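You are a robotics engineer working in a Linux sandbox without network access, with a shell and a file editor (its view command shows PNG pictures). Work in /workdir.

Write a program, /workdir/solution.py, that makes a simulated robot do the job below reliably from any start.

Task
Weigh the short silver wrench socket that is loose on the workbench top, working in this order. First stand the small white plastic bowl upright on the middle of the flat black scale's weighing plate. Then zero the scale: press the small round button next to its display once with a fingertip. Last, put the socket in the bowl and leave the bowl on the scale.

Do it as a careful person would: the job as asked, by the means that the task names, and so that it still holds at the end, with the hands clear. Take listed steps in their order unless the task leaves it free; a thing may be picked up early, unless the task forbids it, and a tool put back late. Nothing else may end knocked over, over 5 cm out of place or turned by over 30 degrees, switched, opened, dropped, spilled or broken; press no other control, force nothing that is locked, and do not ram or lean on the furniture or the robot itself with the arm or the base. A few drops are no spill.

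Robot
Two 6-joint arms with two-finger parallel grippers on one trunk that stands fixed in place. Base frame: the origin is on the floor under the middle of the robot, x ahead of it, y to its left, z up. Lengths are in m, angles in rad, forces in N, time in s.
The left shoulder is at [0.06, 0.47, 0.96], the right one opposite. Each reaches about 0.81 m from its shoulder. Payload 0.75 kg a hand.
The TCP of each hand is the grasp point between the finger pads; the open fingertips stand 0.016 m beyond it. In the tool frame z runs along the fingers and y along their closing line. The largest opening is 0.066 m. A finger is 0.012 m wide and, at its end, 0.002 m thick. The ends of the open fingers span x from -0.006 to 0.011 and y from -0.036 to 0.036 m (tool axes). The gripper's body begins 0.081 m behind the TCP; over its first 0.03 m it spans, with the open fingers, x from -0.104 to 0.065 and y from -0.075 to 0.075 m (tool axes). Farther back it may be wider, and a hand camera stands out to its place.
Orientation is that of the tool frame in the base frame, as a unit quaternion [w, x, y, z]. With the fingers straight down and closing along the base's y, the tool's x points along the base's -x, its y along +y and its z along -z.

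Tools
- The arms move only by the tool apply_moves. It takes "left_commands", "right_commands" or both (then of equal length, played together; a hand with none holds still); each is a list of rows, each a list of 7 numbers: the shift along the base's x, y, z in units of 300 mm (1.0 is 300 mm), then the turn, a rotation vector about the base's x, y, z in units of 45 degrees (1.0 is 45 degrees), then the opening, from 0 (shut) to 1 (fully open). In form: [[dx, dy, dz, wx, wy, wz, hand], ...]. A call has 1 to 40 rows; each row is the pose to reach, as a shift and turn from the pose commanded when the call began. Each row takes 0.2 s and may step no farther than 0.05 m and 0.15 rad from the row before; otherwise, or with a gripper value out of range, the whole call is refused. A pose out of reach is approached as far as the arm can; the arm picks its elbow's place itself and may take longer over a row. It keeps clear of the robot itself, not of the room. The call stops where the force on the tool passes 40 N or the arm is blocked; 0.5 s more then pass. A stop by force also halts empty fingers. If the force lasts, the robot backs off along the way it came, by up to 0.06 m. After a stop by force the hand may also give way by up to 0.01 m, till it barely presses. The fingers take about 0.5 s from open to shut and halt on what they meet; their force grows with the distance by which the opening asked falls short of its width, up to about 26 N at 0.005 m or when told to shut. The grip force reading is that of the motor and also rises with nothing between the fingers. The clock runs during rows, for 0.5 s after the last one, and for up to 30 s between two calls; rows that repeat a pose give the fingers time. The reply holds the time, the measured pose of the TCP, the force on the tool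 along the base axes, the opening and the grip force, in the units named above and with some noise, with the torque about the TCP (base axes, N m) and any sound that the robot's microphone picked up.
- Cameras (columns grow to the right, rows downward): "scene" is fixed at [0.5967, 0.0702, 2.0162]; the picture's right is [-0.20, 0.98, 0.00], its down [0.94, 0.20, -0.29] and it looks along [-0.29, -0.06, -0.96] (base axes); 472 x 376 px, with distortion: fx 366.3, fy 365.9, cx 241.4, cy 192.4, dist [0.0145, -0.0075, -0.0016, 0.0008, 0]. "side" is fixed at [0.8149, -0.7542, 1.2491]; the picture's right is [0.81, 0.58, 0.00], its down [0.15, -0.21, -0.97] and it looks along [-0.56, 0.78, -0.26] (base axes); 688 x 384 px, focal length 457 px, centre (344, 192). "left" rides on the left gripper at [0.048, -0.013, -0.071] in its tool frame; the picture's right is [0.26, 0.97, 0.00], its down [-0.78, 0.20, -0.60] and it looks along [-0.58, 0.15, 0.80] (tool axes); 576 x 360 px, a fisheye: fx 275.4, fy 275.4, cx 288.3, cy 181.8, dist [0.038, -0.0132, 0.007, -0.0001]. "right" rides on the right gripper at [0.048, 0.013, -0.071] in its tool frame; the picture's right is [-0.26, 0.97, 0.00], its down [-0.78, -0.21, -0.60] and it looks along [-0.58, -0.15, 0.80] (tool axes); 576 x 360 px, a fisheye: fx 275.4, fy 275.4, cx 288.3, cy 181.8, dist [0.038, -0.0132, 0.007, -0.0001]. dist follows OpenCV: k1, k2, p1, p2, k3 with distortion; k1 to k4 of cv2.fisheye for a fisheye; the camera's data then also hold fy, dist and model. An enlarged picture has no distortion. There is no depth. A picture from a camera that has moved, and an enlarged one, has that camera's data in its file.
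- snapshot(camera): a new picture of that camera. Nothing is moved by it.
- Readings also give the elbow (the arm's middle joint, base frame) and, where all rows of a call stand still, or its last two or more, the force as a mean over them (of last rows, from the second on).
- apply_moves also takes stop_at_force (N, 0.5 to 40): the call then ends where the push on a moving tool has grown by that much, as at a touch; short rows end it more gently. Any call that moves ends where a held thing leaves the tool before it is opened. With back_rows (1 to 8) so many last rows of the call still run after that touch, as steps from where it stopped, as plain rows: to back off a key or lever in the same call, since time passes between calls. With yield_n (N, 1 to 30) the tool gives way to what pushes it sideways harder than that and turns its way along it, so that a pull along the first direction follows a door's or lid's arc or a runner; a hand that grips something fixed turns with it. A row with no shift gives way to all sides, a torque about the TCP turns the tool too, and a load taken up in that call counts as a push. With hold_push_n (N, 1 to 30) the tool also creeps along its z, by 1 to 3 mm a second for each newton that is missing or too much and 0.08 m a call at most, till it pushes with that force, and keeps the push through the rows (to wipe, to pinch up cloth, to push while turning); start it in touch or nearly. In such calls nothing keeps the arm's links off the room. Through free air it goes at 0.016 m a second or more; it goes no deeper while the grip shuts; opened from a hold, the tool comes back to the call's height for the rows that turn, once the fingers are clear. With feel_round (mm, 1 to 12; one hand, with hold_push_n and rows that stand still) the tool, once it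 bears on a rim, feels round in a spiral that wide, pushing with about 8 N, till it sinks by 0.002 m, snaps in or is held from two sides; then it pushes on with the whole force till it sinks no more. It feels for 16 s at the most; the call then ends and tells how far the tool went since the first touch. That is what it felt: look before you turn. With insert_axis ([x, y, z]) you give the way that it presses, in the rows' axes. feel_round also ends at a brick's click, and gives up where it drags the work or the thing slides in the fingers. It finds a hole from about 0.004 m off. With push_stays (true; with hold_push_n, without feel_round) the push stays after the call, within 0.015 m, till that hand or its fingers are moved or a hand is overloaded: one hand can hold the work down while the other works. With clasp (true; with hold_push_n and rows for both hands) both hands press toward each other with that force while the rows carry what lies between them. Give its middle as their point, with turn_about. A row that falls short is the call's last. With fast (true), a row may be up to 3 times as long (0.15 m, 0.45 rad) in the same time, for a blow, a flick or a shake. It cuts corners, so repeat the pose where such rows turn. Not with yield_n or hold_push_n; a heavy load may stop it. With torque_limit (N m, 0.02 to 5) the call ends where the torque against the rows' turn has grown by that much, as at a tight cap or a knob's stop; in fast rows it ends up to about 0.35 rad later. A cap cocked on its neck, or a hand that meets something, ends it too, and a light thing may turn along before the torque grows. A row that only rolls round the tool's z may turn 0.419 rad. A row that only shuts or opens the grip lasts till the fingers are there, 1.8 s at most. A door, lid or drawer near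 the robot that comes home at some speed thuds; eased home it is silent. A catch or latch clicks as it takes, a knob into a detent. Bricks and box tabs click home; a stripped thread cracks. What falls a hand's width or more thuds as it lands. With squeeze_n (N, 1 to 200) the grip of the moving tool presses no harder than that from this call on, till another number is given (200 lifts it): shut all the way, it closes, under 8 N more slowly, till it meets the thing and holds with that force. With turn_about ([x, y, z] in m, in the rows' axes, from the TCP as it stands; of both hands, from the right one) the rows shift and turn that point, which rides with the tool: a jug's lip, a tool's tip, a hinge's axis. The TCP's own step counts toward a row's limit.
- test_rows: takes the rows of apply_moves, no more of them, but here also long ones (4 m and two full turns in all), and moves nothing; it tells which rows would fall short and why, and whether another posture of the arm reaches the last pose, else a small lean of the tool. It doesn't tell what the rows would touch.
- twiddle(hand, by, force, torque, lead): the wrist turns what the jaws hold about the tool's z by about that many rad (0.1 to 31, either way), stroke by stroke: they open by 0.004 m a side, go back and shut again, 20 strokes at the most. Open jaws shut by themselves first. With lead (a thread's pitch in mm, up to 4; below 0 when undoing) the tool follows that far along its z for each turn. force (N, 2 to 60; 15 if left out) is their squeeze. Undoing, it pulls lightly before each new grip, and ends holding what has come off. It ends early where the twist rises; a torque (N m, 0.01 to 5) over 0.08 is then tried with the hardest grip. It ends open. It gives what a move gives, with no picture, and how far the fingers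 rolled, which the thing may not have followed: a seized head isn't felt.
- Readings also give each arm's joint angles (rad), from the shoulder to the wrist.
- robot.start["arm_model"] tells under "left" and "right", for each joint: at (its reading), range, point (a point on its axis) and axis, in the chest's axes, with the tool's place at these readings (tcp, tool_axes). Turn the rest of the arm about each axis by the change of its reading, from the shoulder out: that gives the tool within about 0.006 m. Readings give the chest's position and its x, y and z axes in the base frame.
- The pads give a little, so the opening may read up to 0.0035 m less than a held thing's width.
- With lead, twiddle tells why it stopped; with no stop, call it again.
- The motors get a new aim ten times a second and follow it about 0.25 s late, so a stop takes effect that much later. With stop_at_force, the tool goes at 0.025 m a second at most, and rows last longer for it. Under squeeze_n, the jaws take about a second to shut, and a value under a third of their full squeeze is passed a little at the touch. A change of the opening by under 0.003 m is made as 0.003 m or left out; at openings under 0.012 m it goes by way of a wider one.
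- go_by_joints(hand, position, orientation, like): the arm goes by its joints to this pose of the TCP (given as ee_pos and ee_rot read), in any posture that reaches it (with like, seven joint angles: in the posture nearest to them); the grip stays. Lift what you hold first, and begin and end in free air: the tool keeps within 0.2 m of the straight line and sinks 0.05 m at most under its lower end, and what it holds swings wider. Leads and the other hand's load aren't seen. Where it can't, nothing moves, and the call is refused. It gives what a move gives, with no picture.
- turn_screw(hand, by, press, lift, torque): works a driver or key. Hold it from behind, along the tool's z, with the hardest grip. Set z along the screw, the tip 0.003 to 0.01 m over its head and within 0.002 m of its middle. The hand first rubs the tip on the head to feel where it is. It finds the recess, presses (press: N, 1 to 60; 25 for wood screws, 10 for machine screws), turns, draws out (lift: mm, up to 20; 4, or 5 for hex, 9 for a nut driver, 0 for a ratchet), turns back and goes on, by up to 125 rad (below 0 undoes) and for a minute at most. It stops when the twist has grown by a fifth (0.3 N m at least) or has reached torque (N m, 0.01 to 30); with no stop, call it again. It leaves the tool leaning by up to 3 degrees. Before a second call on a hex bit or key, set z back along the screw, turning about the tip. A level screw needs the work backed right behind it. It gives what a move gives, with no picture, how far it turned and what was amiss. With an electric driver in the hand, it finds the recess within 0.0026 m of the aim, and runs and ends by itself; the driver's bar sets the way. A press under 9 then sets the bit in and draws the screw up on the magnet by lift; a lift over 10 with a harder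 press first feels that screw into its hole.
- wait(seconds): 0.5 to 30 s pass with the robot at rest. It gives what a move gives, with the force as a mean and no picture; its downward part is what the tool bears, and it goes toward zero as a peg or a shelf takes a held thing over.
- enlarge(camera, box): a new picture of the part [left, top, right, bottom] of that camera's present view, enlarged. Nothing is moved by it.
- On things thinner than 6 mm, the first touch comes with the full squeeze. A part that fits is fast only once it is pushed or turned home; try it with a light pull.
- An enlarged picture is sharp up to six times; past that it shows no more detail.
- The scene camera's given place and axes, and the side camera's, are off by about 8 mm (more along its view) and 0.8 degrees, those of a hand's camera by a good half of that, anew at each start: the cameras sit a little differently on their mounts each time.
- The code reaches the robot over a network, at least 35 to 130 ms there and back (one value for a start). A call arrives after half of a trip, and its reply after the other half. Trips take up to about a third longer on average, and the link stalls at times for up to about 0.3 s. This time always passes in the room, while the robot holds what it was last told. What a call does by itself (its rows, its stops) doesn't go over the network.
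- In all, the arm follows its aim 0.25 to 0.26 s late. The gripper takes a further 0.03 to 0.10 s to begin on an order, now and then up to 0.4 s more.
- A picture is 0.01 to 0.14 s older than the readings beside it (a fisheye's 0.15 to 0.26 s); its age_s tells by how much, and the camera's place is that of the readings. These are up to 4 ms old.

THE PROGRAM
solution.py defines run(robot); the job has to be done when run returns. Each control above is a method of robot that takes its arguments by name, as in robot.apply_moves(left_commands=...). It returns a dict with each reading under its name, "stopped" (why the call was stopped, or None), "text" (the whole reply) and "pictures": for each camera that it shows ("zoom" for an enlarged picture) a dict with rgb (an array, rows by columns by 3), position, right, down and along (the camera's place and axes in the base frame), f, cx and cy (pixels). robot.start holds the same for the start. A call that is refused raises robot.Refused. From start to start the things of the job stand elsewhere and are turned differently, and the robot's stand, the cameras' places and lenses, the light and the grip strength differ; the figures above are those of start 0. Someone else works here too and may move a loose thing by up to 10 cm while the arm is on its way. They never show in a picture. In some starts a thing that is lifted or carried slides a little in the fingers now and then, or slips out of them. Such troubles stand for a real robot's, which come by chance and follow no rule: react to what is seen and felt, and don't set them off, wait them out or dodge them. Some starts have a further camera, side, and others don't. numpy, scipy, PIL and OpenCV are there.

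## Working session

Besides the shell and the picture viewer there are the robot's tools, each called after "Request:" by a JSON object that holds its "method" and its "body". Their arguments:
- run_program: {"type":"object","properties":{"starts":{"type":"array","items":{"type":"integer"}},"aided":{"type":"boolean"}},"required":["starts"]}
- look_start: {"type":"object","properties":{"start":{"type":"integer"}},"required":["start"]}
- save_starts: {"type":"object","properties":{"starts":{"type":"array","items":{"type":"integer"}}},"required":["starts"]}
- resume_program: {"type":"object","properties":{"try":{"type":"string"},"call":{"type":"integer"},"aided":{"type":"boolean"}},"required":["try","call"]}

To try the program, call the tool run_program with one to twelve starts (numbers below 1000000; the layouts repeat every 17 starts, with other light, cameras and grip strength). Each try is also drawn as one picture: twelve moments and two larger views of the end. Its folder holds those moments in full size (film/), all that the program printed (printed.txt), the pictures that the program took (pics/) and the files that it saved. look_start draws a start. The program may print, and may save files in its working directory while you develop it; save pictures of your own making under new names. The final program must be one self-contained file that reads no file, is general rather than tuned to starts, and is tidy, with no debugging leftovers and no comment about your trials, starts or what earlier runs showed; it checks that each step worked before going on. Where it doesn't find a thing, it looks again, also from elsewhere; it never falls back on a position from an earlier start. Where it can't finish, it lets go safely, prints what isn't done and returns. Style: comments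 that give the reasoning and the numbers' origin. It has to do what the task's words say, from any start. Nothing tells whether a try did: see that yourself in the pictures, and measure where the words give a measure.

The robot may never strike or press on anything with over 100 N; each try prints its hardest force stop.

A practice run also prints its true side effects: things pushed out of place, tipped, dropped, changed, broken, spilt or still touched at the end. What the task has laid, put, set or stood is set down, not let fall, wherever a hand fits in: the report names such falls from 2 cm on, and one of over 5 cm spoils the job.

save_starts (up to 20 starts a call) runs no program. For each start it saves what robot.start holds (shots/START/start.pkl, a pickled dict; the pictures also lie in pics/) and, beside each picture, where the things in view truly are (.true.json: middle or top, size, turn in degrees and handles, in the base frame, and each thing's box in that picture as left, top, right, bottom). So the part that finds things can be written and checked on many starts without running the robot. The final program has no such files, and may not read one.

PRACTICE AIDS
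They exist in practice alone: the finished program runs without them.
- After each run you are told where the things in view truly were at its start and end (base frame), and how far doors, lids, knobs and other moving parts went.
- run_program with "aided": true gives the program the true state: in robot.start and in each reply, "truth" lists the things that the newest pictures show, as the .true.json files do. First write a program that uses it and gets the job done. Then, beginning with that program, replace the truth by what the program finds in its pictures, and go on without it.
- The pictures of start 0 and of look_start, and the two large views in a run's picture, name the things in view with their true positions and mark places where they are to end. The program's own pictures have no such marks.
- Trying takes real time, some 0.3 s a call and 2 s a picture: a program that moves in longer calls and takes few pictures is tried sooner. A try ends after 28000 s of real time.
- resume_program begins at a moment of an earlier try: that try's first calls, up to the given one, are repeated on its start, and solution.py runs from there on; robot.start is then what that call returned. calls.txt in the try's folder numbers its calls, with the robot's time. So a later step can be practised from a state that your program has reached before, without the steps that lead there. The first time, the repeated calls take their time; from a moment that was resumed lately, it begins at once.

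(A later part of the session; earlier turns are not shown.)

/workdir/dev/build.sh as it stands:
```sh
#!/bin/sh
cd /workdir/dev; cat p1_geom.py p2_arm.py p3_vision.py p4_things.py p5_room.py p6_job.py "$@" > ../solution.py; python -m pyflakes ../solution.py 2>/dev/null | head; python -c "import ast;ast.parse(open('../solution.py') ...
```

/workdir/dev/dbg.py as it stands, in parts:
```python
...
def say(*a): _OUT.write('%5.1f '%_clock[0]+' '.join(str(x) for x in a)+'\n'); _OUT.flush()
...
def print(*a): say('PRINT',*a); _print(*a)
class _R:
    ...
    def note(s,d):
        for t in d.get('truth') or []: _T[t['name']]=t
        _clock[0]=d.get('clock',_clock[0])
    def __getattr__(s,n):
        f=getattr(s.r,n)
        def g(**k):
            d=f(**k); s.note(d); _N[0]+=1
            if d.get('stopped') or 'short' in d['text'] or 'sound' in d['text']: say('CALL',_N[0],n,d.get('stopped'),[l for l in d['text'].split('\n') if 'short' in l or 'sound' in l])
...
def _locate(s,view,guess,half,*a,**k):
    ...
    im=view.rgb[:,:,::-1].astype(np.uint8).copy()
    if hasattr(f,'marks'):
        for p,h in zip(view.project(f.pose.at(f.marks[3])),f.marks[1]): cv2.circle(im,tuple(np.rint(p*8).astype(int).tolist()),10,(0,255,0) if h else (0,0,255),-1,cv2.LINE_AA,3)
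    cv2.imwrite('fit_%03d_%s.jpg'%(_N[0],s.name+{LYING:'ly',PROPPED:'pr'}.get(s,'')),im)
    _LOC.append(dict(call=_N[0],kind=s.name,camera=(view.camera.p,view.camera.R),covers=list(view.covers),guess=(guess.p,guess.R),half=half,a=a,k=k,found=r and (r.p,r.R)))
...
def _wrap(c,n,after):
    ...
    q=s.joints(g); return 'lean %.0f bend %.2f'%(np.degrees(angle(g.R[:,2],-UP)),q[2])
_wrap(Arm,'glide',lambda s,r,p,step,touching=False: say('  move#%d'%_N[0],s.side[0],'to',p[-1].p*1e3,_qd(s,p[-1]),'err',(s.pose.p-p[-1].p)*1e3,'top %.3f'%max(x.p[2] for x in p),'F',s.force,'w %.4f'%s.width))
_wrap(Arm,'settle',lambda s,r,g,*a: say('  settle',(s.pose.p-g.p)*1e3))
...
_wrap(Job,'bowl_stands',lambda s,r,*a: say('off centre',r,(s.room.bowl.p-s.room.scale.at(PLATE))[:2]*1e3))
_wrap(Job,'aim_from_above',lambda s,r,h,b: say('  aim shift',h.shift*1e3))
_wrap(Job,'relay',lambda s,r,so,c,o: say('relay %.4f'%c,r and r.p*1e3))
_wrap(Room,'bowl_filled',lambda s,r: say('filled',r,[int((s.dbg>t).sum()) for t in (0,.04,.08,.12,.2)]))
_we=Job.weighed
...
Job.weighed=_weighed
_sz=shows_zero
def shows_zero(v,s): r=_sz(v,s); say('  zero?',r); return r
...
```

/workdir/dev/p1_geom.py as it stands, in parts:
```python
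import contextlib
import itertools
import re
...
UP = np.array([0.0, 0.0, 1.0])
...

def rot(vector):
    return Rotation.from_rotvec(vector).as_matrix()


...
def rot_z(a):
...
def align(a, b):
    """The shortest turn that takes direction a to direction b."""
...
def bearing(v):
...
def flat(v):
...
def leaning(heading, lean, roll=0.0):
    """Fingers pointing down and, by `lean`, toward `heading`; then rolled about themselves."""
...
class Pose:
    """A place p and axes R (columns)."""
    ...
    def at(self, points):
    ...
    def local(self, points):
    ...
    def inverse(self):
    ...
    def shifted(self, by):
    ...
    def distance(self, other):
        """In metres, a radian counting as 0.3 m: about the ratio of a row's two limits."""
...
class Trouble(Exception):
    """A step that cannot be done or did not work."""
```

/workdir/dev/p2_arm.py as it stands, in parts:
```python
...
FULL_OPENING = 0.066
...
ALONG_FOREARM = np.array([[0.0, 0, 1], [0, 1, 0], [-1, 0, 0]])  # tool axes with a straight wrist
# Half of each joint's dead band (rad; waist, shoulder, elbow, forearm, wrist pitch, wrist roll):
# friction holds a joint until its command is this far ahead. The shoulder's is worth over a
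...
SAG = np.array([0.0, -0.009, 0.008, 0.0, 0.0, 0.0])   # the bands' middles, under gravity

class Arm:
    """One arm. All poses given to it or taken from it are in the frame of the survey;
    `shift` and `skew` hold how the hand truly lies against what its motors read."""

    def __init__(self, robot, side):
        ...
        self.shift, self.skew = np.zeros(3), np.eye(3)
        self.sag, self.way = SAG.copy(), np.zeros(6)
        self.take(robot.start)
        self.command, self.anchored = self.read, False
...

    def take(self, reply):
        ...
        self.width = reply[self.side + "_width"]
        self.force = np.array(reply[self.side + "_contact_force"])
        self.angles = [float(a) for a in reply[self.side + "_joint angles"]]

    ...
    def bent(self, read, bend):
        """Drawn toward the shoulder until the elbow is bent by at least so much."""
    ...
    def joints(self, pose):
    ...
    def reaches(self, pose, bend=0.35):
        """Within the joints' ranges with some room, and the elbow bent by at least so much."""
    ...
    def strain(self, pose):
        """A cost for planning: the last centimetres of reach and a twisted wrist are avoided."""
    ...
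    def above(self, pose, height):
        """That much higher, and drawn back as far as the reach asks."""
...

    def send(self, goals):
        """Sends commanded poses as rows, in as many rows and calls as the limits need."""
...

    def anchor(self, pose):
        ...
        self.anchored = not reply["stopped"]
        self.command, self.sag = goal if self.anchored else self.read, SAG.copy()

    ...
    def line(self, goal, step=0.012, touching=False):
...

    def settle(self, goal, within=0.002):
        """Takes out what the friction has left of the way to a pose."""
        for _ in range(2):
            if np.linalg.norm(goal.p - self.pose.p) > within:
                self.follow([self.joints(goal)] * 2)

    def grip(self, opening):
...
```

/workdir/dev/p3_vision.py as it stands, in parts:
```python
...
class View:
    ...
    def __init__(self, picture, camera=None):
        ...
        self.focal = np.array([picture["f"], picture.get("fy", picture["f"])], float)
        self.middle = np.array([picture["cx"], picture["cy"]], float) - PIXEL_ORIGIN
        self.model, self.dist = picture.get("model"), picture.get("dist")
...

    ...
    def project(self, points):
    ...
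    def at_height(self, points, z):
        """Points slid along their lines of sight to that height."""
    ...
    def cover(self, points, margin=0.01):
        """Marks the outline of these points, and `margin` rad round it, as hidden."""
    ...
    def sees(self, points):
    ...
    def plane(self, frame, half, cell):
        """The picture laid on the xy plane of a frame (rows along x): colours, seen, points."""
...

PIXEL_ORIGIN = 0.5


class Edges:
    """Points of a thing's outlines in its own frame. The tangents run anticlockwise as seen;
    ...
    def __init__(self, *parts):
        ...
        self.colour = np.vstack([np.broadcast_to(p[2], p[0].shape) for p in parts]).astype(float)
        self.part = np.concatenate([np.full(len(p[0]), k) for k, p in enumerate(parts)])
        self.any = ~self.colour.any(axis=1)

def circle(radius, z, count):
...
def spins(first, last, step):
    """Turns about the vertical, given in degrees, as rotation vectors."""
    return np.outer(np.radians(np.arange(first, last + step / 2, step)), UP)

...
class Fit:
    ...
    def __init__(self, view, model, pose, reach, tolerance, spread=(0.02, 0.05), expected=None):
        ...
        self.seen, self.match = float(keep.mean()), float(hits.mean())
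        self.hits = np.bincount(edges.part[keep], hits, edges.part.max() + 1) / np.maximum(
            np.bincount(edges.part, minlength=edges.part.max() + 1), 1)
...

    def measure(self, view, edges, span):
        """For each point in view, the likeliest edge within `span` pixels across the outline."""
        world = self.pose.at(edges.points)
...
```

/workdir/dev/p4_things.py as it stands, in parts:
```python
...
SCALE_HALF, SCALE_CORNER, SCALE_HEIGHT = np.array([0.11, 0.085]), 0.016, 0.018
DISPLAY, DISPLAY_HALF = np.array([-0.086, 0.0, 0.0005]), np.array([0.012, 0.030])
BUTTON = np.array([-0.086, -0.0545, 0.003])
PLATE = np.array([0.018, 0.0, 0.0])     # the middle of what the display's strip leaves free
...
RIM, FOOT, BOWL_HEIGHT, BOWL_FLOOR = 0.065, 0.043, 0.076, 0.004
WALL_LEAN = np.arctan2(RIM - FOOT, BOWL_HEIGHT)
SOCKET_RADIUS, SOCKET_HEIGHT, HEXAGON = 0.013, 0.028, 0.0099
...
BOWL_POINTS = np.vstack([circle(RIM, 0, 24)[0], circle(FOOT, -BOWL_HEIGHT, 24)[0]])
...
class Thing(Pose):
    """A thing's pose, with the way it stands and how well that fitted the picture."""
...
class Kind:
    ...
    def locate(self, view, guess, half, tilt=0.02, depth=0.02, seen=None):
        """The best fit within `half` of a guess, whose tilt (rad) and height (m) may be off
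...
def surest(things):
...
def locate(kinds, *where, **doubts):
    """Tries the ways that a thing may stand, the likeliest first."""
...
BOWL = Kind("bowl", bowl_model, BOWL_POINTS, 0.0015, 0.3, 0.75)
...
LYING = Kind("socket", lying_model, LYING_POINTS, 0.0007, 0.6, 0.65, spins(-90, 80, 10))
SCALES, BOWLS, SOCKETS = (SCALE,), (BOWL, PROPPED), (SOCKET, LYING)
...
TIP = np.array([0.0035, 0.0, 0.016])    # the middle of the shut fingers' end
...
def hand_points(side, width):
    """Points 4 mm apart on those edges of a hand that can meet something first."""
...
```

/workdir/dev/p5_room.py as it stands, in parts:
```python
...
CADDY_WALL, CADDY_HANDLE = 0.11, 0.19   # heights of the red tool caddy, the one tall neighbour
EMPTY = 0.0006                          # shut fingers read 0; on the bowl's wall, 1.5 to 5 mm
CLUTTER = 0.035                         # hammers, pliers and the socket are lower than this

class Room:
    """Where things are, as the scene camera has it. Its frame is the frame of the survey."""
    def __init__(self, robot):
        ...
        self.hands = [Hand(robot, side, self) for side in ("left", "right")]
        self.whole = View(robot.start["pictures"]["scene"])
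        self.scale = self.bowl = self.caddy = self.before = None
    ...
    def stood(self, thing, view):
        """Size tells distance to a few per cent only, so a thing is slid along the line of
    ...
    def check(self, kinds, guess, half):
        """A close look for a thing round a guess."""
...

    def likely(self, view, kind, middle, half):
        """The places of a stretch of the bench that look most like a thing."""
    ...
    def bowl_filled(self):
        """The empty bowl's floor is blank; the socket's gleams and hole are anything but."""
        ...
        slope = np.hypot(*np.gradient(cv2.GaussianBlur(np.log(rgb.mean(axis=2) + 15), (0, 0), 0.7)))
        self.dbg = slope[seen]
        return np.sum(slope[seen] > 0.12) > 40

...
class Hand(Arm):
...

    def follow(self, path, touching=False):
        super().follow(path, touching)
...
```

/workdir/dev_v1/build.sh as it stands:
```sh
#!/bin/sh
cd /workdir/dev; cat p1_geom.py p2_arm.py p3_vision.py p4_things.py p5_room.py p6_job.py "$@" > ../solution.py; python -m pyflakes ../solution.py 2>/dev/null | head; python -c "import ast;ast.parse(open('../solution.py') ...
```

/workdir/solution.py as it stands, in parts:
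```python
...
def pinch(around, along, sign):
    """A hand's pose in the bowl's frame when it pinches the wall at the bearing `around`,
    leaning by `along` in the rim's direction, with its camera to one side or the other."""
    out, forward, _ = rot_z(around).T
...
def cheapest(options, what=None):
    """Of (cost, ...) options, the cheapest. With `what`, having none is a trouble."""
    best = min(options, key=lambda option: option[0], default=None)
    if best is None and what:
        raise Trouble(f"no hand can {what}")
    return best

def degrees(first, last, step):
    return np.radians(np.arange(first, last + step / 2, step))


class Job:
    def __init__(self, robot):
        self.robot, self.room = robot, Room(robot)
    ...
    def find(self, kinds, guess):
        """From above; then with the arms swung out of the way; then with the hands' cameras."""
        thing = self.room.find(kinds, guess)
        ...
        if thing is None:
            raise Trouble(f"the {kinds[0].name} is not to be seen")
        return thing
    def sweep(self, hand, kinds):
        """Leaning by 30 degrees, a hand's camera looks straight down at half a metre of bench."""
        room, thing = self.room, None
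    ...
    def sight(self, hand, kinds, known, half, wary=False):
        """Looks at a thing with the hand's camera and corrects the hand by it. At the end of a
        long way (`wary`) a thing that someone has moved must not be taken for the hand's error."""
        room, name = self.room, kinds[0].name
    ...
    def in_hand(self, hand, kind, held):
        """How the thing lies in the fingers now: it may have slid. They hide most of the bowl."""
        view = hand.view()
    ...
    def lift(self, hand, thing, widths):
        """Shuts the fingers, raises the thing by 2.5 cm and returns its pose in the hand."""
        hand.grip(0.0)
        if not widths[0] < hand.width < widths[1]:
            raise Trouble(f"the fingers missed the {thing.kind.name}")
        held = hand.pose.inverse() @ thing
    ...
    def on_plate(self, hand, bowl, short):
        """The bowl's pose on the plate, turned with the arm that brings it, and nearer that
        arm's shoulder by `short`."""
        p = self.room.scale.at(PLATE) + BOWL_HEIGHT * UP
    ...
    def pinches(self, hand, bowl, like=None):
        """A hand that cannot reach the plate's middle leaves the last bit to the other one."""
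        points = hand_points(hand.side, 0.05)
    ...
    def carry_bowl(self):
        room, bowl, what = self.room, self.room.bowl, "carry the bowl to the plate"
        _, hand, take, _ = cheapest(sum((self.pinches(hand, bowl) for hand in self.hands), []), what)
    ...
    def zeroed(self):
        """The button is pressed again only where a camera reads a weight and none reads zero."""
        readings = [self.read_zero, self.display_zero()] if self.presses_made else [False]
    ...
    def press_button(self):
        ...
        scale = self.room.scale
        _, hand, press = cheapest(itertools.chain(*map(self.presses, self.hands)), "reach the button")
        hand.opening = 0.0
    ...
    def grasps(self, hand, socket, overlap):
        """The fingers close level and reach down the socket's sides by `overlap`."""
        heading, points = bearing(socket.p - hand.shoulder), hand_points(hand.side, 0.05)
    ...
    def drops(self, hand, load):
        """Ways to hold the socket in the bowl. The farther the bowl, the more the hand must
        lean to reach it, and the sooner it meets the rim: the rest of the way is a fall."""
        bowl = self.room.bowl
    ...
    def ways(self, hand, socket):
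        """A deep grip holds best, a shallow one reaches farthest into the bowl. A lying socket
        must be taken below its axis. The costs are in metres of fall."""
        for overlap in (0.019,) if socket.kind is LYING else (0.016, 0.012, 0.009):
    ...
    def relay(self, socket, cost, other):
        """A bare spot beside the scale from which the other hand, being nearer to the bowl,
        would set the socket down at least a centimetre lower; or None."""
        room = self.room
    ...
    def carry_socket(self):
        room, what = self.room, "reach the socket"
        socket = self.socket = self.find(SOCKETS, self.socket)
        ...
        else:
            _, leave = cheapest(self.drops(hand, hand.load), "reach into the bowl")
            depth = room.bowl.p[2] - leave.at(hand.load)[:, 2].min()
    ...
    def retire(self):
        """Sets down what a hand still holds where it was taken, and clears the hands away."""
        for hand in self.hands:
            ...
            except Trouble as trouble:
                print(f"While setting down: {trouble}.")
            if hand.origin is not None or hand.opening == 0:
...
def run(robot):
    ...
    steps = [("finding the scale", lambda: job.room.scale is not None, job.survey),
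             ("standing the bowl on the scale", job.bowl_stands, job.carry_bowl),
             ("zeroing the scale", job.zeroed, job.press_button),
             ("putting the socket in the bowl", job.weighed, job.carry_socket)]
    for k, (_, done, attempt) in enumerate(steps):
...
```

```bash
cd /workdir/dev; rm -rf ../dev_v2; cp -r ../dev ../dev_v2 2>/dev/null; python - <<'EOF'
import re
def sub(f,a,b):
    s=open(f).read(); assert s.count(a)==1,(f,a,s.count(a)); open(f,'w').write(s.replace(a,b))
# ---- p1
sub('p1_geom.py','import contextlib\n','''"""Weighs the socket: bowl onto the plate, scale zeroed, socket into the bowl.

The scene camera finds the things by fitting their outlines to its picture. Neither it nor the
arms are true to better than a centimetre, so a hand looks at each thing with its own camera before
it touches it. Between the steps the arms are parked, and a fresh look decides what comes next.
Lengths are in metres and angles in radians.
"""
import contextlib
''')
sub('p1_geom.py','def rot(vector):','''def degrees(first, last, step):
    """A range given in degrees, with both ends."""
    return np.radians(np.arange(first, last + step / 2, step))


def rot(vector):''')
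# ---- p2
s=open('p2_arm.py').read()
a=s.index("# Half of each joint's dead band"); b=s.index('\n\nclass Arm')
s=s[:a]+s[b:]
s=s.replace("self.sag, self.way = SAG.copy(), np.zeros(6)\n","self.droop, self.way = 0.0, np.zeros(6)     # see lag()\n")
s=s.replace('        self.force = np.array(reply[self.side + "_contact_force"])\n','')
a=s.index("    def follow(self"); b=s.index("    def send(self")
s=s[:a]+'''    def lag(self, q):
        """How far the joints come to rest from their commands (fitted to their readings). Gravity
        pulls them down, and friction holds each back against the `way` it turned last. At the
        shoulder both grow with the reach, and come to as much as 3 cm at the tool."""
        out = self.upper * np.cos(q[1]) + self.fore * np.cos(q[1] - q[2])
        sag = np.array([0, self.droop - 0.055 * out, 0.006, 0, 0, 0])
        return sag - self.way * [0.003, 0.045 * out, 0.008, 0.0015, 0.005, 0.002]

    def follow(self, path, touching=False):
        """Runs through joint values, a row each, sent ahead by the lag. In free air, what the
        arm's elevation is still off by goes into `droop`; in touch it is the thing's doing."""
        first = turned = self.inverse(self.read)
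        goals = []
        for q in path:
            moves = np.abs(q - turned) > 0.002
            self.way = np.where(moves, np.sign(q - turned), self.way)
            turned = np.where(moves, q, turned)
            goals.append(self.bent(self.forward(q - self.lag(q)), 0.1))
        self.send(goals)
        now = self.inverse(self.read)
        if not touching and (now - first)[1] * self.way[1] > 0.02:     # the shoulder's friction is spent
            miss = now - self.inverse(self.command) - self.lag(now)
            self.droop = np.clip(self.droop + 0.5 * (miss[1] - miss[2] / 2), -0.03, 0.03)

'''+s[b:]
s=s.replace("self.command, self.sag = goal if self.anchored else self.read, SAG.copy()","self.command, self.droop = goal if self.anchored else self.read, 0.0")
s=s.replace('''    def settle(self, goal, within=0.002):
        """Takes out what the friction has left of the way to a pose."""
        for _ in range(2):
            if np.linalg.norm(goal.p - self.pose.p) > within:
                self.follow([self.joints(goal)] * 2)
''','''    def settle(self, goal, within):
        """Takes out what the friction has left of the way to a pose."""
        if np.linalg.norm(goal.p - self.pose.p) > within:
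            self.follow([self.joints(goal)] * 2)
''')
open('p2_arm.py','w').write(s)
# ---- p3
sub('p3_vision.py','PIXEL_ORIGIN = 0.5\n\n\n','')
sub('p3_vision.py','float) - PIXEL_ORIGIN','float) - 0.5     # from a pixel\'s middle')
sub('p3_vision.py','np.outer(np.radians(np.arange(first, last + step / 2, step)), UP)','np.outer(degrees(first, last, step), UP)')
sub('p3_vision.py',"        self.part = np.concatenate([np.full(len(p[0]), k) for k, p in enumerate(parts)])\n","")
s=open('p3_vision.py').read(); a=s.index("        self.hits = np.bincount"); b=s.index("\n    def measure"); open('p3_vision.py','w').write(s[:a]+s[b:])
# ---- p5
sub('p5_room.py',"        self.dbg = slope[seen]\n","")
sub('p5_room.py','''    def likely(self''','''    def moved(self, thing):
        """Whether a thing has left its place; None where an arm hides too much of that."""
        kind, view = thing.kind, self.view(thing.p, thing.kind.radius + 0.04)
        seen = kind.locate(view, thing, 0.02)
        if seen is not None:
            return flat(self.stood(seen, view).p - thing.p) > MOVED
        outline = thing.at(kind.model(thing.local(view.camera.p)).points)
        return view.sees(outline).mean() > kind.seen + 0.15 or None

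    def likely(self''')
sub('p5_room.py',"CLUTTER = 0.035 ","MOVED = 0.008                           # two looks at a thing that stays agree within 3 mm\nCLUTTER = 0.035 ")
EOF
cat > p6_job.py <<'EOF'


# ----------------------------------------------------------------------------- the job

PINCH_DEPTH = 0.018     # of the fingertips under the rim: half of the pads' length
CENTRED = 0.010         # the plate leaves 27 mm round the bowl's foot; a third of that is the middle
HAND_ERROR = 0.03       # the most by which the scene camera and a hand disagree about a place
STEPS = ("standing the bowl on the scale", "zeroing the scale", "putting the socket in the bowl")


def pinch(around, along, sign):
    """A hand's pose in the bowl's frame when it pinches the wall at the bearing `around`,
    leaning by `along` in the rim's direction, with its camera to one side or the other."""
    out, forward, _ = rot_z(around).T
    up_wall = np.sin(WALL_LEAN) * out + np.cos(WALL_LEAN) * UP
    closing = sign * np.cross(forward, up_wall)
    fingers = np.sin(along) * forward - np.cos(along) * up_wall
    R = np.column_stack([np.cross(closing, fingers), closing, fingers])
    return Pose((RIM - 0.0015) * out - PINCH_DEPTH * up_wall - R @ TIP, R)


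def backed(pose, by):
    return pose.shifted(-by * pose.R[:, 2])


def cheapest(options, what=None):
    """Of (cost, ...) options, the cheapest. With `what`, having none is a trouble."""
    best = min(options, key=lambda option: option[0], default=None)
    if best is None and what:
        raise Trouble(f"no hand can {what}")
    return best


class Job:
    def __init__(self, robot):
        self.room = Room(robot)
        self.hands = self.room.hands
        self.socket = None          # where it was last seen, once the third step has begun
        self.doubted = []           # things that were thought to have been moved
        self.carries = self.presses_made = self.steps_done = 0
        self.read_zero = None       # the display as the hand saw it after its press

    # ---- looking

    def survey(self):
        for hand in self.hands:
            good = hand.calibrate(hand.robot.start["pictures"][hand.side])
            hand.opening = FULL_OPENING
            for outward in (0.0, -0.4, 0.4):    # other backgrounds for the dark fingers
                hand.park(outward)
                good = good or hand.calibrate(hand.picture())
                if good:
                    break
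            hand.park()
        self.room.scale = self.find(SCALES, None)
        self.room.map_caddy()

    def find(self, kinds, guess):
        """From above; then with the arms swung out of the way; then with the hands' cameras."""
        thing = self.room.find(kinds, guess)
        if thing is None:
            for hand in self.hands:
                hand.park(0.6)
            thing = self.room.find(kinds, guess)
            for hand in self.hands:
                hand.park()
        for hand in self.hands:
            thing = thing or self.sweep(hand, kinds)
        if thing is None:
            raise Trouble(f"the {kinds[0].name} is not to be seen")
        return thing

    def sweep(self, hand, kinds):
        """Leaning by 30 degrees, a hand's camera looks straight down at half a metre of bench."""
        room, thing = self.room, None
        for heading in -np.sign(hand.shoulder[1]) * degrees(5, 55, 25):
            spot = hand.shoulder + 0.5 * rot_z(heading)[:, 0]
            hand.travel(Pose([*spot[:2], room.bench + CADDY_HANDLE + 0.05], leaning(heading, 0.5)))
            view = hand.view()
            thing = surest(locate(kinds, view, place, 0.015, tilt=0.06)
                           for place in room.likely(view, kinds[0], spot, (0.2, 0.2)))
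            if thing is not None and thing.score > 0.75:    # nothing else vouches for it here
                thing = room.stood(thing, view)
                break
            thing = None
        hand.park()
        return thing

    def moved(self, known, suspect=False):
        """Whether someone has moved a thing; `suspect` decides where the scene camera cannot.
        A thing that was doubted before and then found at the same place again is trusted."""
        moved = self.room.moved(known)
        if not (suspect if moved is None else moved) or any(
                old.kind is known.kind and flat(old.p - known.p) < MOVED / 2 for old in self.doubted):
            return False
        self.doubted.append(known)
        return True

    def confirm(self, known, suspect=False):
        if self.moved(known, suspect):
            raise Trouble(f"the {known.kind.name} has been moved")

    def sight(self, hand, kinds, known, half, wary=False):
        """Looks at a thing with the hand's camera and corrects the hand by it. At the end of a
        long way (`wary`) a thing that someone has moved must not be taken for the hand's error."""
        view = hand.view()
        if kinds is not BOWLS and self.room.bowl is not None:
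            view.cover(self.room.bowl.at(BOWL_POINTS), 0.04)
        seen = locate(kinds, view, known, half, tilt=0.06, depth=0.4 * half)
        if seen is None:
            raise Trouble(f"the {kinds[0].name} is not where it was")
        if wary:
            self.confirm(known, flat(seen.p - known.p) > HAND_ERROR)
        return hand.adjust(seen, known), view

    def in_hand(self, hand, kind, held):
        """How the thing lies in the fingers now: it may have slid. They hide most of the bowl."""
        view = hand.view()
        hand.check_load()
        seen = kind.locate(view, hand.pose @ held, 0.015, tilt=0.08, depth=0.008, seen=kind.seen / 2)
        if seen is not None:
            held = hand.pose.inverse() @ seen
        hand.load = held.at(kind.points)
        return held

    def lift(self, hand, thing, widths):
        """Shuts the fingers, raises the thing by 2.5 cm and returns its pose in the hand."""
        hand.grip(0.0)
        if not widths[0] < hand.width < widths[1]:
            raise Trouble(f"the fingers missed the {thing.kind.name}")
        held = hand.pose.inverse() @ thing
        hand.load, hand.origin = held.at(thing.kind.points), hand.pose
        hand.line(hand.above(hand.pose, 0.025), 0.008)
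        return self.in_hand(hand, thing.kind, held)

    def stand(self, hand, held, place, opening):
        """Sets a held thing upright on a place, aiming low by the hand's 2 mm of error."""
        R = hand.pose.R @ held.R
        leave = Pose(place - 0.002 * UP, align(R[:, 2], UP) @ R) @ held.inverse()
        hand.line(hand.above(leave, 0.015), 0.008)
        hand.line(leave, 0.004, touching=True)
        hand.release(opening)

    # ---- first step: the bowl onto the plate

    def bowl_stands(self):
        """A bowl that is filled, or that won't come nearer, is not lifted again for a trifle."""
        room = self.room
        room.scale = self.find(SCALES, room.scale)
        room.bowl = self.find(BOWLS, room.bowl)
        within = CENTRED if self.socket is None and self.carries < 3 else 1.5 * CENTRED
        return flat(room.bowl.p - room.scale.at(PLATE)) < within

    def on_plate(self, hand, bowl, short):
        """The bowl's pose on the plate, turned with the arm that brings it, and nearer that
        arm's shoulder by `short`."""
        p = self.room.scale.at(PLATE) + BOWL_HEIGHT * UP
        heading = bearing(p - hand.shoulder)
        turn = rot_z(heading - bearing(bowl.p - hand.shoulder)) @ align(bowl.R[:, 2], UP)
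        return Thing(p - short * rot_z(heading)[:, 0], turn @ bowl.R, BOWL)

    def pinches(self, hand, bowl, like=None):
        """A hand that cannot reach the plate's middle leaves the last bit to the other one."""
        points = hand_points(hand.side, 0.05)
        for short in (0.0, 0.015, 0.03):
            stand, options = self.on_plate(hand, bowl, short), []
            for way in itertools.product(degrees(0, 345, 15), degrees(-40, 40, 10), (-1, 1)):
                grasp = pinch(*way)
                take, leave = bowl @ grasp, stand @ grasp
                if (hand.reaches(leave) and hand.reaches(take) and hand.reaches(backed(take, 0.08), 0.2)
                        and min(self.room.gap(pose.at(points)).min() for pose in (take, leave)) > 0.006):
                    # Upright fingers hold best, and the camera sees most from the high side.
                    cost = 3 * abs(way[1]) - take.R[2, 0] + hand.strain(take) + hand.strain(leave)
                    options.append((cost + 500 * short + (10 * take.distance(like) if like else 0),
                                    hand, take, short))
            if options:
                return options
        return []

    def carry_bowl(self):
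        room, bowl, what = self.room, self.room.bowl, "carry the bowl to the plate"
        _, hand, take, _ = cheapest(sum((self.pinches(hand, bowl) for hand in self.hands), []), what)
        hand.travel(backed(take, 0.08))
        bowl = room.bowl = self.sight(hand, BOWLS, bowl, 0.05, wary=True)[0]
        _, hand, take, short = cheapest(self.pinches(hand, bowl, take), what)
        hand.opening = 0.055
        hand.line(backed(take, 0.04))
        self.sight(hand, BOWLS, bowl, 0.02)
        hand.line(take, 0.008)
        hand.settle(take, 0.004)
        room.bowl = self.read_zero = None
        held = self.lift(hand, Thing(bowl.p, bowl.R, BOWL), (EMPTY, 0.009))

        for _ in range(3):
            stand = self.on_plate(hand, bowl, short)
            if not hand.reaches(stand @ held.inverse(), 0.1):
                raise Trouble("the plate is out of this hand's reach")
            hand.travel(hand.above(stand @ held.inverse(), 0.025), 0.025)
            held = self.in_hand(hand, BOWL, held)
            if not self.moved(room.scale):
                break
            hand.travel(hand.above(hand.origin, 0.05), 0.025)       # out of the camera's way
            room.scale = room.find(SCALES, room.scale) or room.scale
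        else:
            raise Trouble("the scale does not stay in its place")
        # The scale is placed by the scene camera; seen by it too, the bowl shares its error.
        hanging = hand.pose @ held
        seen = room.check([BOWL], hanging, HAND_ERROR)
        if seen is not None:
            hand.shift = hand.shift + room.whole.at_height(seen.p, hanging.p[2]) - hanging.p
        self.stand(hand, held, stand.p, 0.03)
        room.bowl, self.carries = stand, self.carries + 1
        hand.line(backed(hand.pose, 0.06))
        hand.opening = FULL_OPENING
        hand.park()

    # ---- second step: the button

    def display_zero(self):
        return shows_zero(self.room.view(self.room.scale.at(DISPLAY), 0.05), self.room.scale)

    def zeroed(self):
        """The button is pressed again only where a camera reads a weight and none reads zero."""
        readings = [self.read_zero, self.display_zero()] if self.presses_made else [False]
        return True in readings or False not in readings

    def presses(self, hand):
        scale = self.room.scale
        button = scale.at(BUTTON)
        heading, points = bearing(button - hand.shoulder), hand_points(hand.side, 0.0)
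        for lean, turn in itertools.product(degrees(5, 45, 5), degrees(-180, 165, 15)):
            # With no turn the camera looks along the display's edge and reads it.
            R = leaning(heading, lean, heading - bearing(scale.R[:, 0]) + turn)
            press = Pose(button - R @ TIP, R)
            if (hand.reaches(hand.above(press, 0.03)) and hand.reaches(press)
                    and self.room.gap(press.at(points[points[:, 2] < -0.01])).min() > 0.012):
                yield 2 * lean + abs(turn) + hand.strain(press), hand, press

    def press_button(self):
        """The bowl is checked up to the last moment: the zero is worth nothing without it."""
        scale, bowl = self.room.scale, self.room.bowl
        if self.presses_made == 4:
            raise Trouble("the button does not zero the scale")
        _, hand, press = cheapest(itertools.chain(*map(self.presses, self.hands)), "reach the button")
        hand.opening = 0.0
        hand.travel(hand.above(press, 0.06))
        self.confirm(bowl)
        self.sight(hand, SCALES, scale, 0.05, wary=True)
        hand.line(press.shifted(0.025 * UP))
        _, view = self.sight(hand, SCALES, scale, 0.015)
        self.confirm(bowl)
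        if not (self.presses_made and shows_zero(view, scale)):
            # The button travels 2 mm and the aim may be 4 mm off; the arm's give turns what is
            # left into some 1.7 N a millimetre.
            depth = 0.012 if self.presses_made else 0.008
            self.presses_made += 1
            hand.line(press.shifted(-depth * UP), 0.004, touching=True)
            hand.line(press.shifted(0.03 * UP), 0.008)
            _, view = self.sight(hand, SCALES, scale, 0.015)
        self.read_zero = shows_zero(view, scale)
        hand.line(hand.above(hand.pose, 0.04))
        hand.opening = FULL_OPENING
        hand.park()

    # ---- third step: the socket into the bowl

    def grasps(self, hand, socket, overlap):
        """The fingers close level and reach down the socket's sides by `overlap`."""
        heading, points = bearing(socket.p - hand.shoulder), hand_points(hand.side, 0.05)
        for lean, swing in itertools.product(degrees(5, 45, 5), degrees(-90, 90, 10)):
            R = leaning(heading + swing, lean)
            take = Pose(socket.p - (overlap - 0.002) * UP - R @ (TIP - [0, 0, 0.002]), R)
            # A lying socket is taken square: by its sides or by its ends.
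            askew = abs(np.sin(2 * (heading + swing - bearing(socket.R[:, 0])))) * (socket.kind is LYING)
            if askew < 0.6 and hand.reaches(take):
                gap = self.room.gap(take.at(points))
                if gap.min() > 0.002 and gap[points[:, 2] < -0.01].min() > 0.008:
                    yield 2 * abs(lean - 0.25) + abs(swing) + 4 * askew + hand.strain(take), take

    def drops(self, hand, load):
        """Ways to hold the socket in the bowl. The farther the bowl, the more the hand must
        lean to reach it, and the sooner it meets the rim: the rest of the way is a fall."""
        bowl = self.room.bowl
        heading, points = bearing(bowl.p - hand.shoulder), hand_points(hand.side, 0.032)
        floor = bowl.at([0, 0, BOWL_FLOOR - BOWL_HEIGHT])
        for lean, ahead in itertools.product(degrees(10, 46, 2), np.arange(0, 0.021, 0.005)):
            R = leaning(heading, lean)
            turned = load @ R.T
            foot = np.r_[turned.mean(axis=0)[:2], turned[:, 2].min()]
            for fall in np.arange(0, 0.043, 0.002):
                pose = Pose(floor + ahead * rot_z(heading)[:, 0] + fall * UP - foot, R)
                if not hand.reaches(pose, 0.22):
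                    break
                gap = self.room.gap(pose.at(points)).min()
                if gap > 0.004:
                    tilt = np.ptp(turned[:, 2]) - SOCKET_HEIGHT
                    yield (fall + 0.5 * max(0.0, 0.01 - gap) + 0.05 * ahead + 0.1 * tilt
                           + 0.002 * hand.strain(pose)), pose
                    if gap > 0.01:
                        break

    def ways(self, hand, socket):
        """A deep grip holds best, a shallow one reaches farthest into the bowl. A lying socket
        must be taken below its axis. The costs are in metres of fall."""
        for overlap in (0.019,) if socket.kind is LYING else (0.016, 0.012, 0.009):
            grasp = cheapest(self.grasps(hand, socket, overlap))
            if grasp is not None:
                drop = cheapest(self.drops(hand, grasp[1].local(socket.at(socket.kind.points))))
                yield (drop[0] if drop else 0.1) + 0.001 * grasp[0] - 0.4 * overlap, hand, overlap

    def relay(self, socket, cost, other):
        """A bare spot beside the scale from which the other hand, being nearer to the bowl,
        would set the socket down at least a centimetre lower; or None."""
        room = self.room
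        if cost < 0.005:
            return None
        view, spots = room.view(), []
        for x, y, side in itertools.product(np.arange(-0.08, 0.07, 0.01), np.arange(0.125, 0.25, 0.01), (-1, 1)):
            p = room.scale.at([x, side * y, socket.kind.height - SCALE_HEIGHT])
            rgb, seen, _ = view.plane(Pose(p - socket.kind.height * UP), (0.018, 0.018), 0.002)
            if seen.all():      # near to both arms, blank, and dark so that the socket shows
                spots.append((max(flat(p - hand.shoulder) for hand in self.hands) + 0.1 * flat(p - socket.p)
                              + 0.5 * np.log(rgb + 15).std(axis=(0, 1)).max() + 0.0005 * rgb.mean(), p))
        if not spots:
            return None
        spot = Thing(cheapest(spots)[1], socket.R, socket.kind)
        onward = cheapest(self.ways(other, spot))
        return spot if onward and onward[0] < cost - 0.01 else None

    def carry_socket(self):
        room, what = self.room, "reach the socket"
        socket = self.socket = self.find(SOCKETS, self.socket)
        room.before = room.before or room.view()
        cost, hand, overlap = cheapest((way for hand in self.hands for way in self.ways(hand, socket)), what)
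        spot = self.relay(socket, cost, next(other for other in self.hands if other is not hand))
        overlap = max(overlap, 0.014) if spot else overlap
        _, take = cheapest(self.grasps(hand, socket, overlap), what)
        hand.travel(hand.above(backed(take, 0.04), 0.04))
        socket, _ = self.sight(hand, SOCKETS, socket, 0.04, wary=True)
        _, take = cheapest(self.grasps(hand, socket, 0.019 if socket.kind is LYING else overlap), what)
        hand.line(hand.above(backed(take, 0.02), 0.015))
        self.sight(hand, [socket.kind], socket, 0.015)
        hand.opening = 0.05
        hand.line(take, 0.006)
        hand.settle(take, 0.0025)
        held = self.lift(hand, socket, (0.018, 0.036))

        if spot:
            turn = rot_z(bearing(spot.p - hand.shoulder) - bearing(socket.p - hand.shoulder))
            spot = self.socket = Thing(spot.p, turn @ socket.R, socket.kind)
            hand.travel(hand.above(spot @ held.inverse(), 0.025), 0.025)
            self.stand(hand, self.in_hand(hand, socket.kind, held), spot.p, hand.width + 0.015)
        else:
            _, leave = cheapest(self.drops(hand, hand.load), "reach into the bowl")
            depth = room.bowl.p[2] - leave.at(hand.load)[:, 2].min()
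            hand.travel(hand.above(leave, depth + 0.018), 0.03)
            self.sight(hand, BOWLS, room.bowl, 0.04, wary=True)
            self.in_hand(hand, socket.kind, held)
            _, leave = cheapest(self.drops(hand, hand.load), "reach into the bowl")
            hand.line(hand.above(leave, 0.018), 0.008)
            hand.line(leave, 0.004, touching=True)
            hand.release(hand.width + 0.006)
        hand.line(hand.above(hand.pose, 0.09), 0.01)
        hand.opening = FULL_OPENING
        hand.park()

    # ---- keeping order

    def next_step(self):
        """What a fresh look tells is to be done next; None when the job is done."""
        self.steps_done = 0
        if self.room.scale is None:
            return self.survey
        if not self.bowl_stands():
            return self.carry_bowl
        self.steps_done = 1
        if self.socket is None and not self.zeroed():
            return self.press_button
        self.steps_done = 2
        if self.socket is None or not self.room.bowl_filled() or self.display_zero():
            return self.carry_socket
        return None

    def retire(self):
        """Sets down what a hand still holds where it was taken, and clears the hands away."""
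        for hand in self.hands:
            try:
                if hand.origin is not None and hand.width > EMPTY:
                    hand.line(hand.above(hand.pose, 0.02))
                    hand.travel(hand.above(hand.origin, 0.02))
                    hand.line(hand.origin, 0.005, touching=True)
            except Trouble as trouble:
                print(f"While setting down: {trouble}.")
            if hand.origin is not None:
                hand.release(hand.width + 0.012)
            if hand.pose.p[2] < self.room.bench + 0.13:
                hand.line(hand.above(hand.pose, 0.07))
            hand.opening = FULL_OPENING
            hand.park()


def run(robot):
    job, trouble = Job(robot), None
    for _ in range(24):     # five rounds if all goes well, and one or two for each mishap
        try:
            if trouble:
                job.retire()
                trouble = None
            step = job.next_step()
            if step is None:
                print("Done: the socket is in the bowl, on the scale that was zeroed with that bowl.")
                return
            step()
        except (Trouble, robot.Refused) as error:
            trouble = error
            print(f"Trouble: {trouble}.")
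    with contextlib.suppress(Trouble, robot.Refused):
        job.retire()
    print(f"Not done: {', '.join(STEPS[job.steps_done:])}.")
EOF
python - <<'EOF'
def sub(f,a,b):
    s=open(f).read(); assert s.count(a)==1,(f,a,s.count(a)); open(f,'w').write(s.replace(a,b))
f='dbg.py'
sub(f,"        for t in d.get('truth') or []: _T[t['name']]=t\n        _clock[0]=d.get('clock',_clock[0])\n",
"""        _clock[0]=d.get('clock',_clock[0])
        for t in d.get('truth') or []:
            o=_T.get(t['name']); _T[t['name']]=t
            if o and 'centre' in o and np.linalg.norm(np.array(t['centre'])-o['centre'])>0.003: say('    TRUE',t['name'],np.array(t['centre'])*1e3,'by',(np.array(t['centre'])-o['centre'])*1e3,'tilt',t.get('tilt'),'turn',t.get('turn'))
""")
sub(f,"""    if hasattr(f,'marks'):
        for p,h in zip(view.project(f.pose.at(f.marks[3])),f.marks[1]): cv2.circle(im,tuple(np.rint(p*8).astype(int).tolist()),10,(0,255,0) if h else (0,0,255),-1,cv2.LINE_AA,3)
""","""    W=f.pose.at(s.model(f.pose.local(view.camera.p)).points)
    for p,h in zip(view.project(W),view.sees(W)): cv2.circle(im,tuple(np.rint(np.clip(p,-999,9999)*8).astype(int).tolist()),10,(0,255,0) if h else (0,0,255),-1,cv2.LINE_AA,3)
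""")
sub(f,",'top %.3f'%max(x.p[2] for x in p),'F',s.force,",",'dr %.3f'%s.droop,")
sub(f,"_wrap(Job,'aim_from_above',lambda s,r,h,b: say('  aim shift',h.shift*1e3))\n","_wrap(Room,'moved',lambda s,r,t: say('  moved?',t.kind.name,r))\n")
s=open(f).read(); a=s.index("_wrap(Room,'bowl_filled'"); b=s.index("_sz=shows_zero"); open(f,'w').write(s[:a]+"_wrap(Room,'bowl_filled',lambda s,r: say('filled',r))\n"+s[b:])
EOF
./build.sh dbg.py; python -c "
import json;print(json.load(open('/workdir/shots/0/pics/000_scene.true.json'))['things'][:3])" 2>&1 | cut -c1-900; ls /workdir/shots/0/pics
```

```text
[{'name': 'plastic bowl', 'centre': [0.417, 0.069, 0.938], 'size': [0.132, 0.126, 0.076], 'yaw': -72.0, 'tilt': 0, 'foot_top_z': [0.9, 0.976], 'box': [231, 218, 277, 264]}, {'name': 'parts scale pan', 'top': [0.488, -0.11, 0.918], 'size': [0.146, 0.14], 'yaw': -90.0}, {'name': 'parts scale tare button', 'centre': [0.384, -0.165, 0.919], 'handles': [[0.384, -0.165, 0.921]], 'moves': 'slides', 'axis': [0.0, 0.0, -1.0], 'now': -0.0, 'shut_open': [0.0, 0.002], 'box': [178, 216, 184, 222]}]
000_left.json
000_left.png
000_left.true.json
000_right.json
000_right.png
000_right.true.json
000_scene.json
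000_scene.png
000_scene.true.json
000_side.json
000_side.png
000_side.true.json
```

```bash
cd /workdir/dev; sed -i "s/'turn',t.get('turn')/'yaw',t.get('yaw')/" dbg.py; ./build.sh dbg.py; cat > sm.sh <<'EOF'
#!/bin/sh
# summary of the logs of one run
for d in /workdir/runs/$1_start*; do echo "== $(basename $d)"; grep -E "PRINT|CALL|END|NONE|moved\? .* (True|None)|relay .* \[|Traceback" $d/log.txt | sed 's/  */ /g; s/\[ /[/g' | cut -c1-${2:-150}; done
EOF
chmod +x sm.sh
```

```text
(no output)
```

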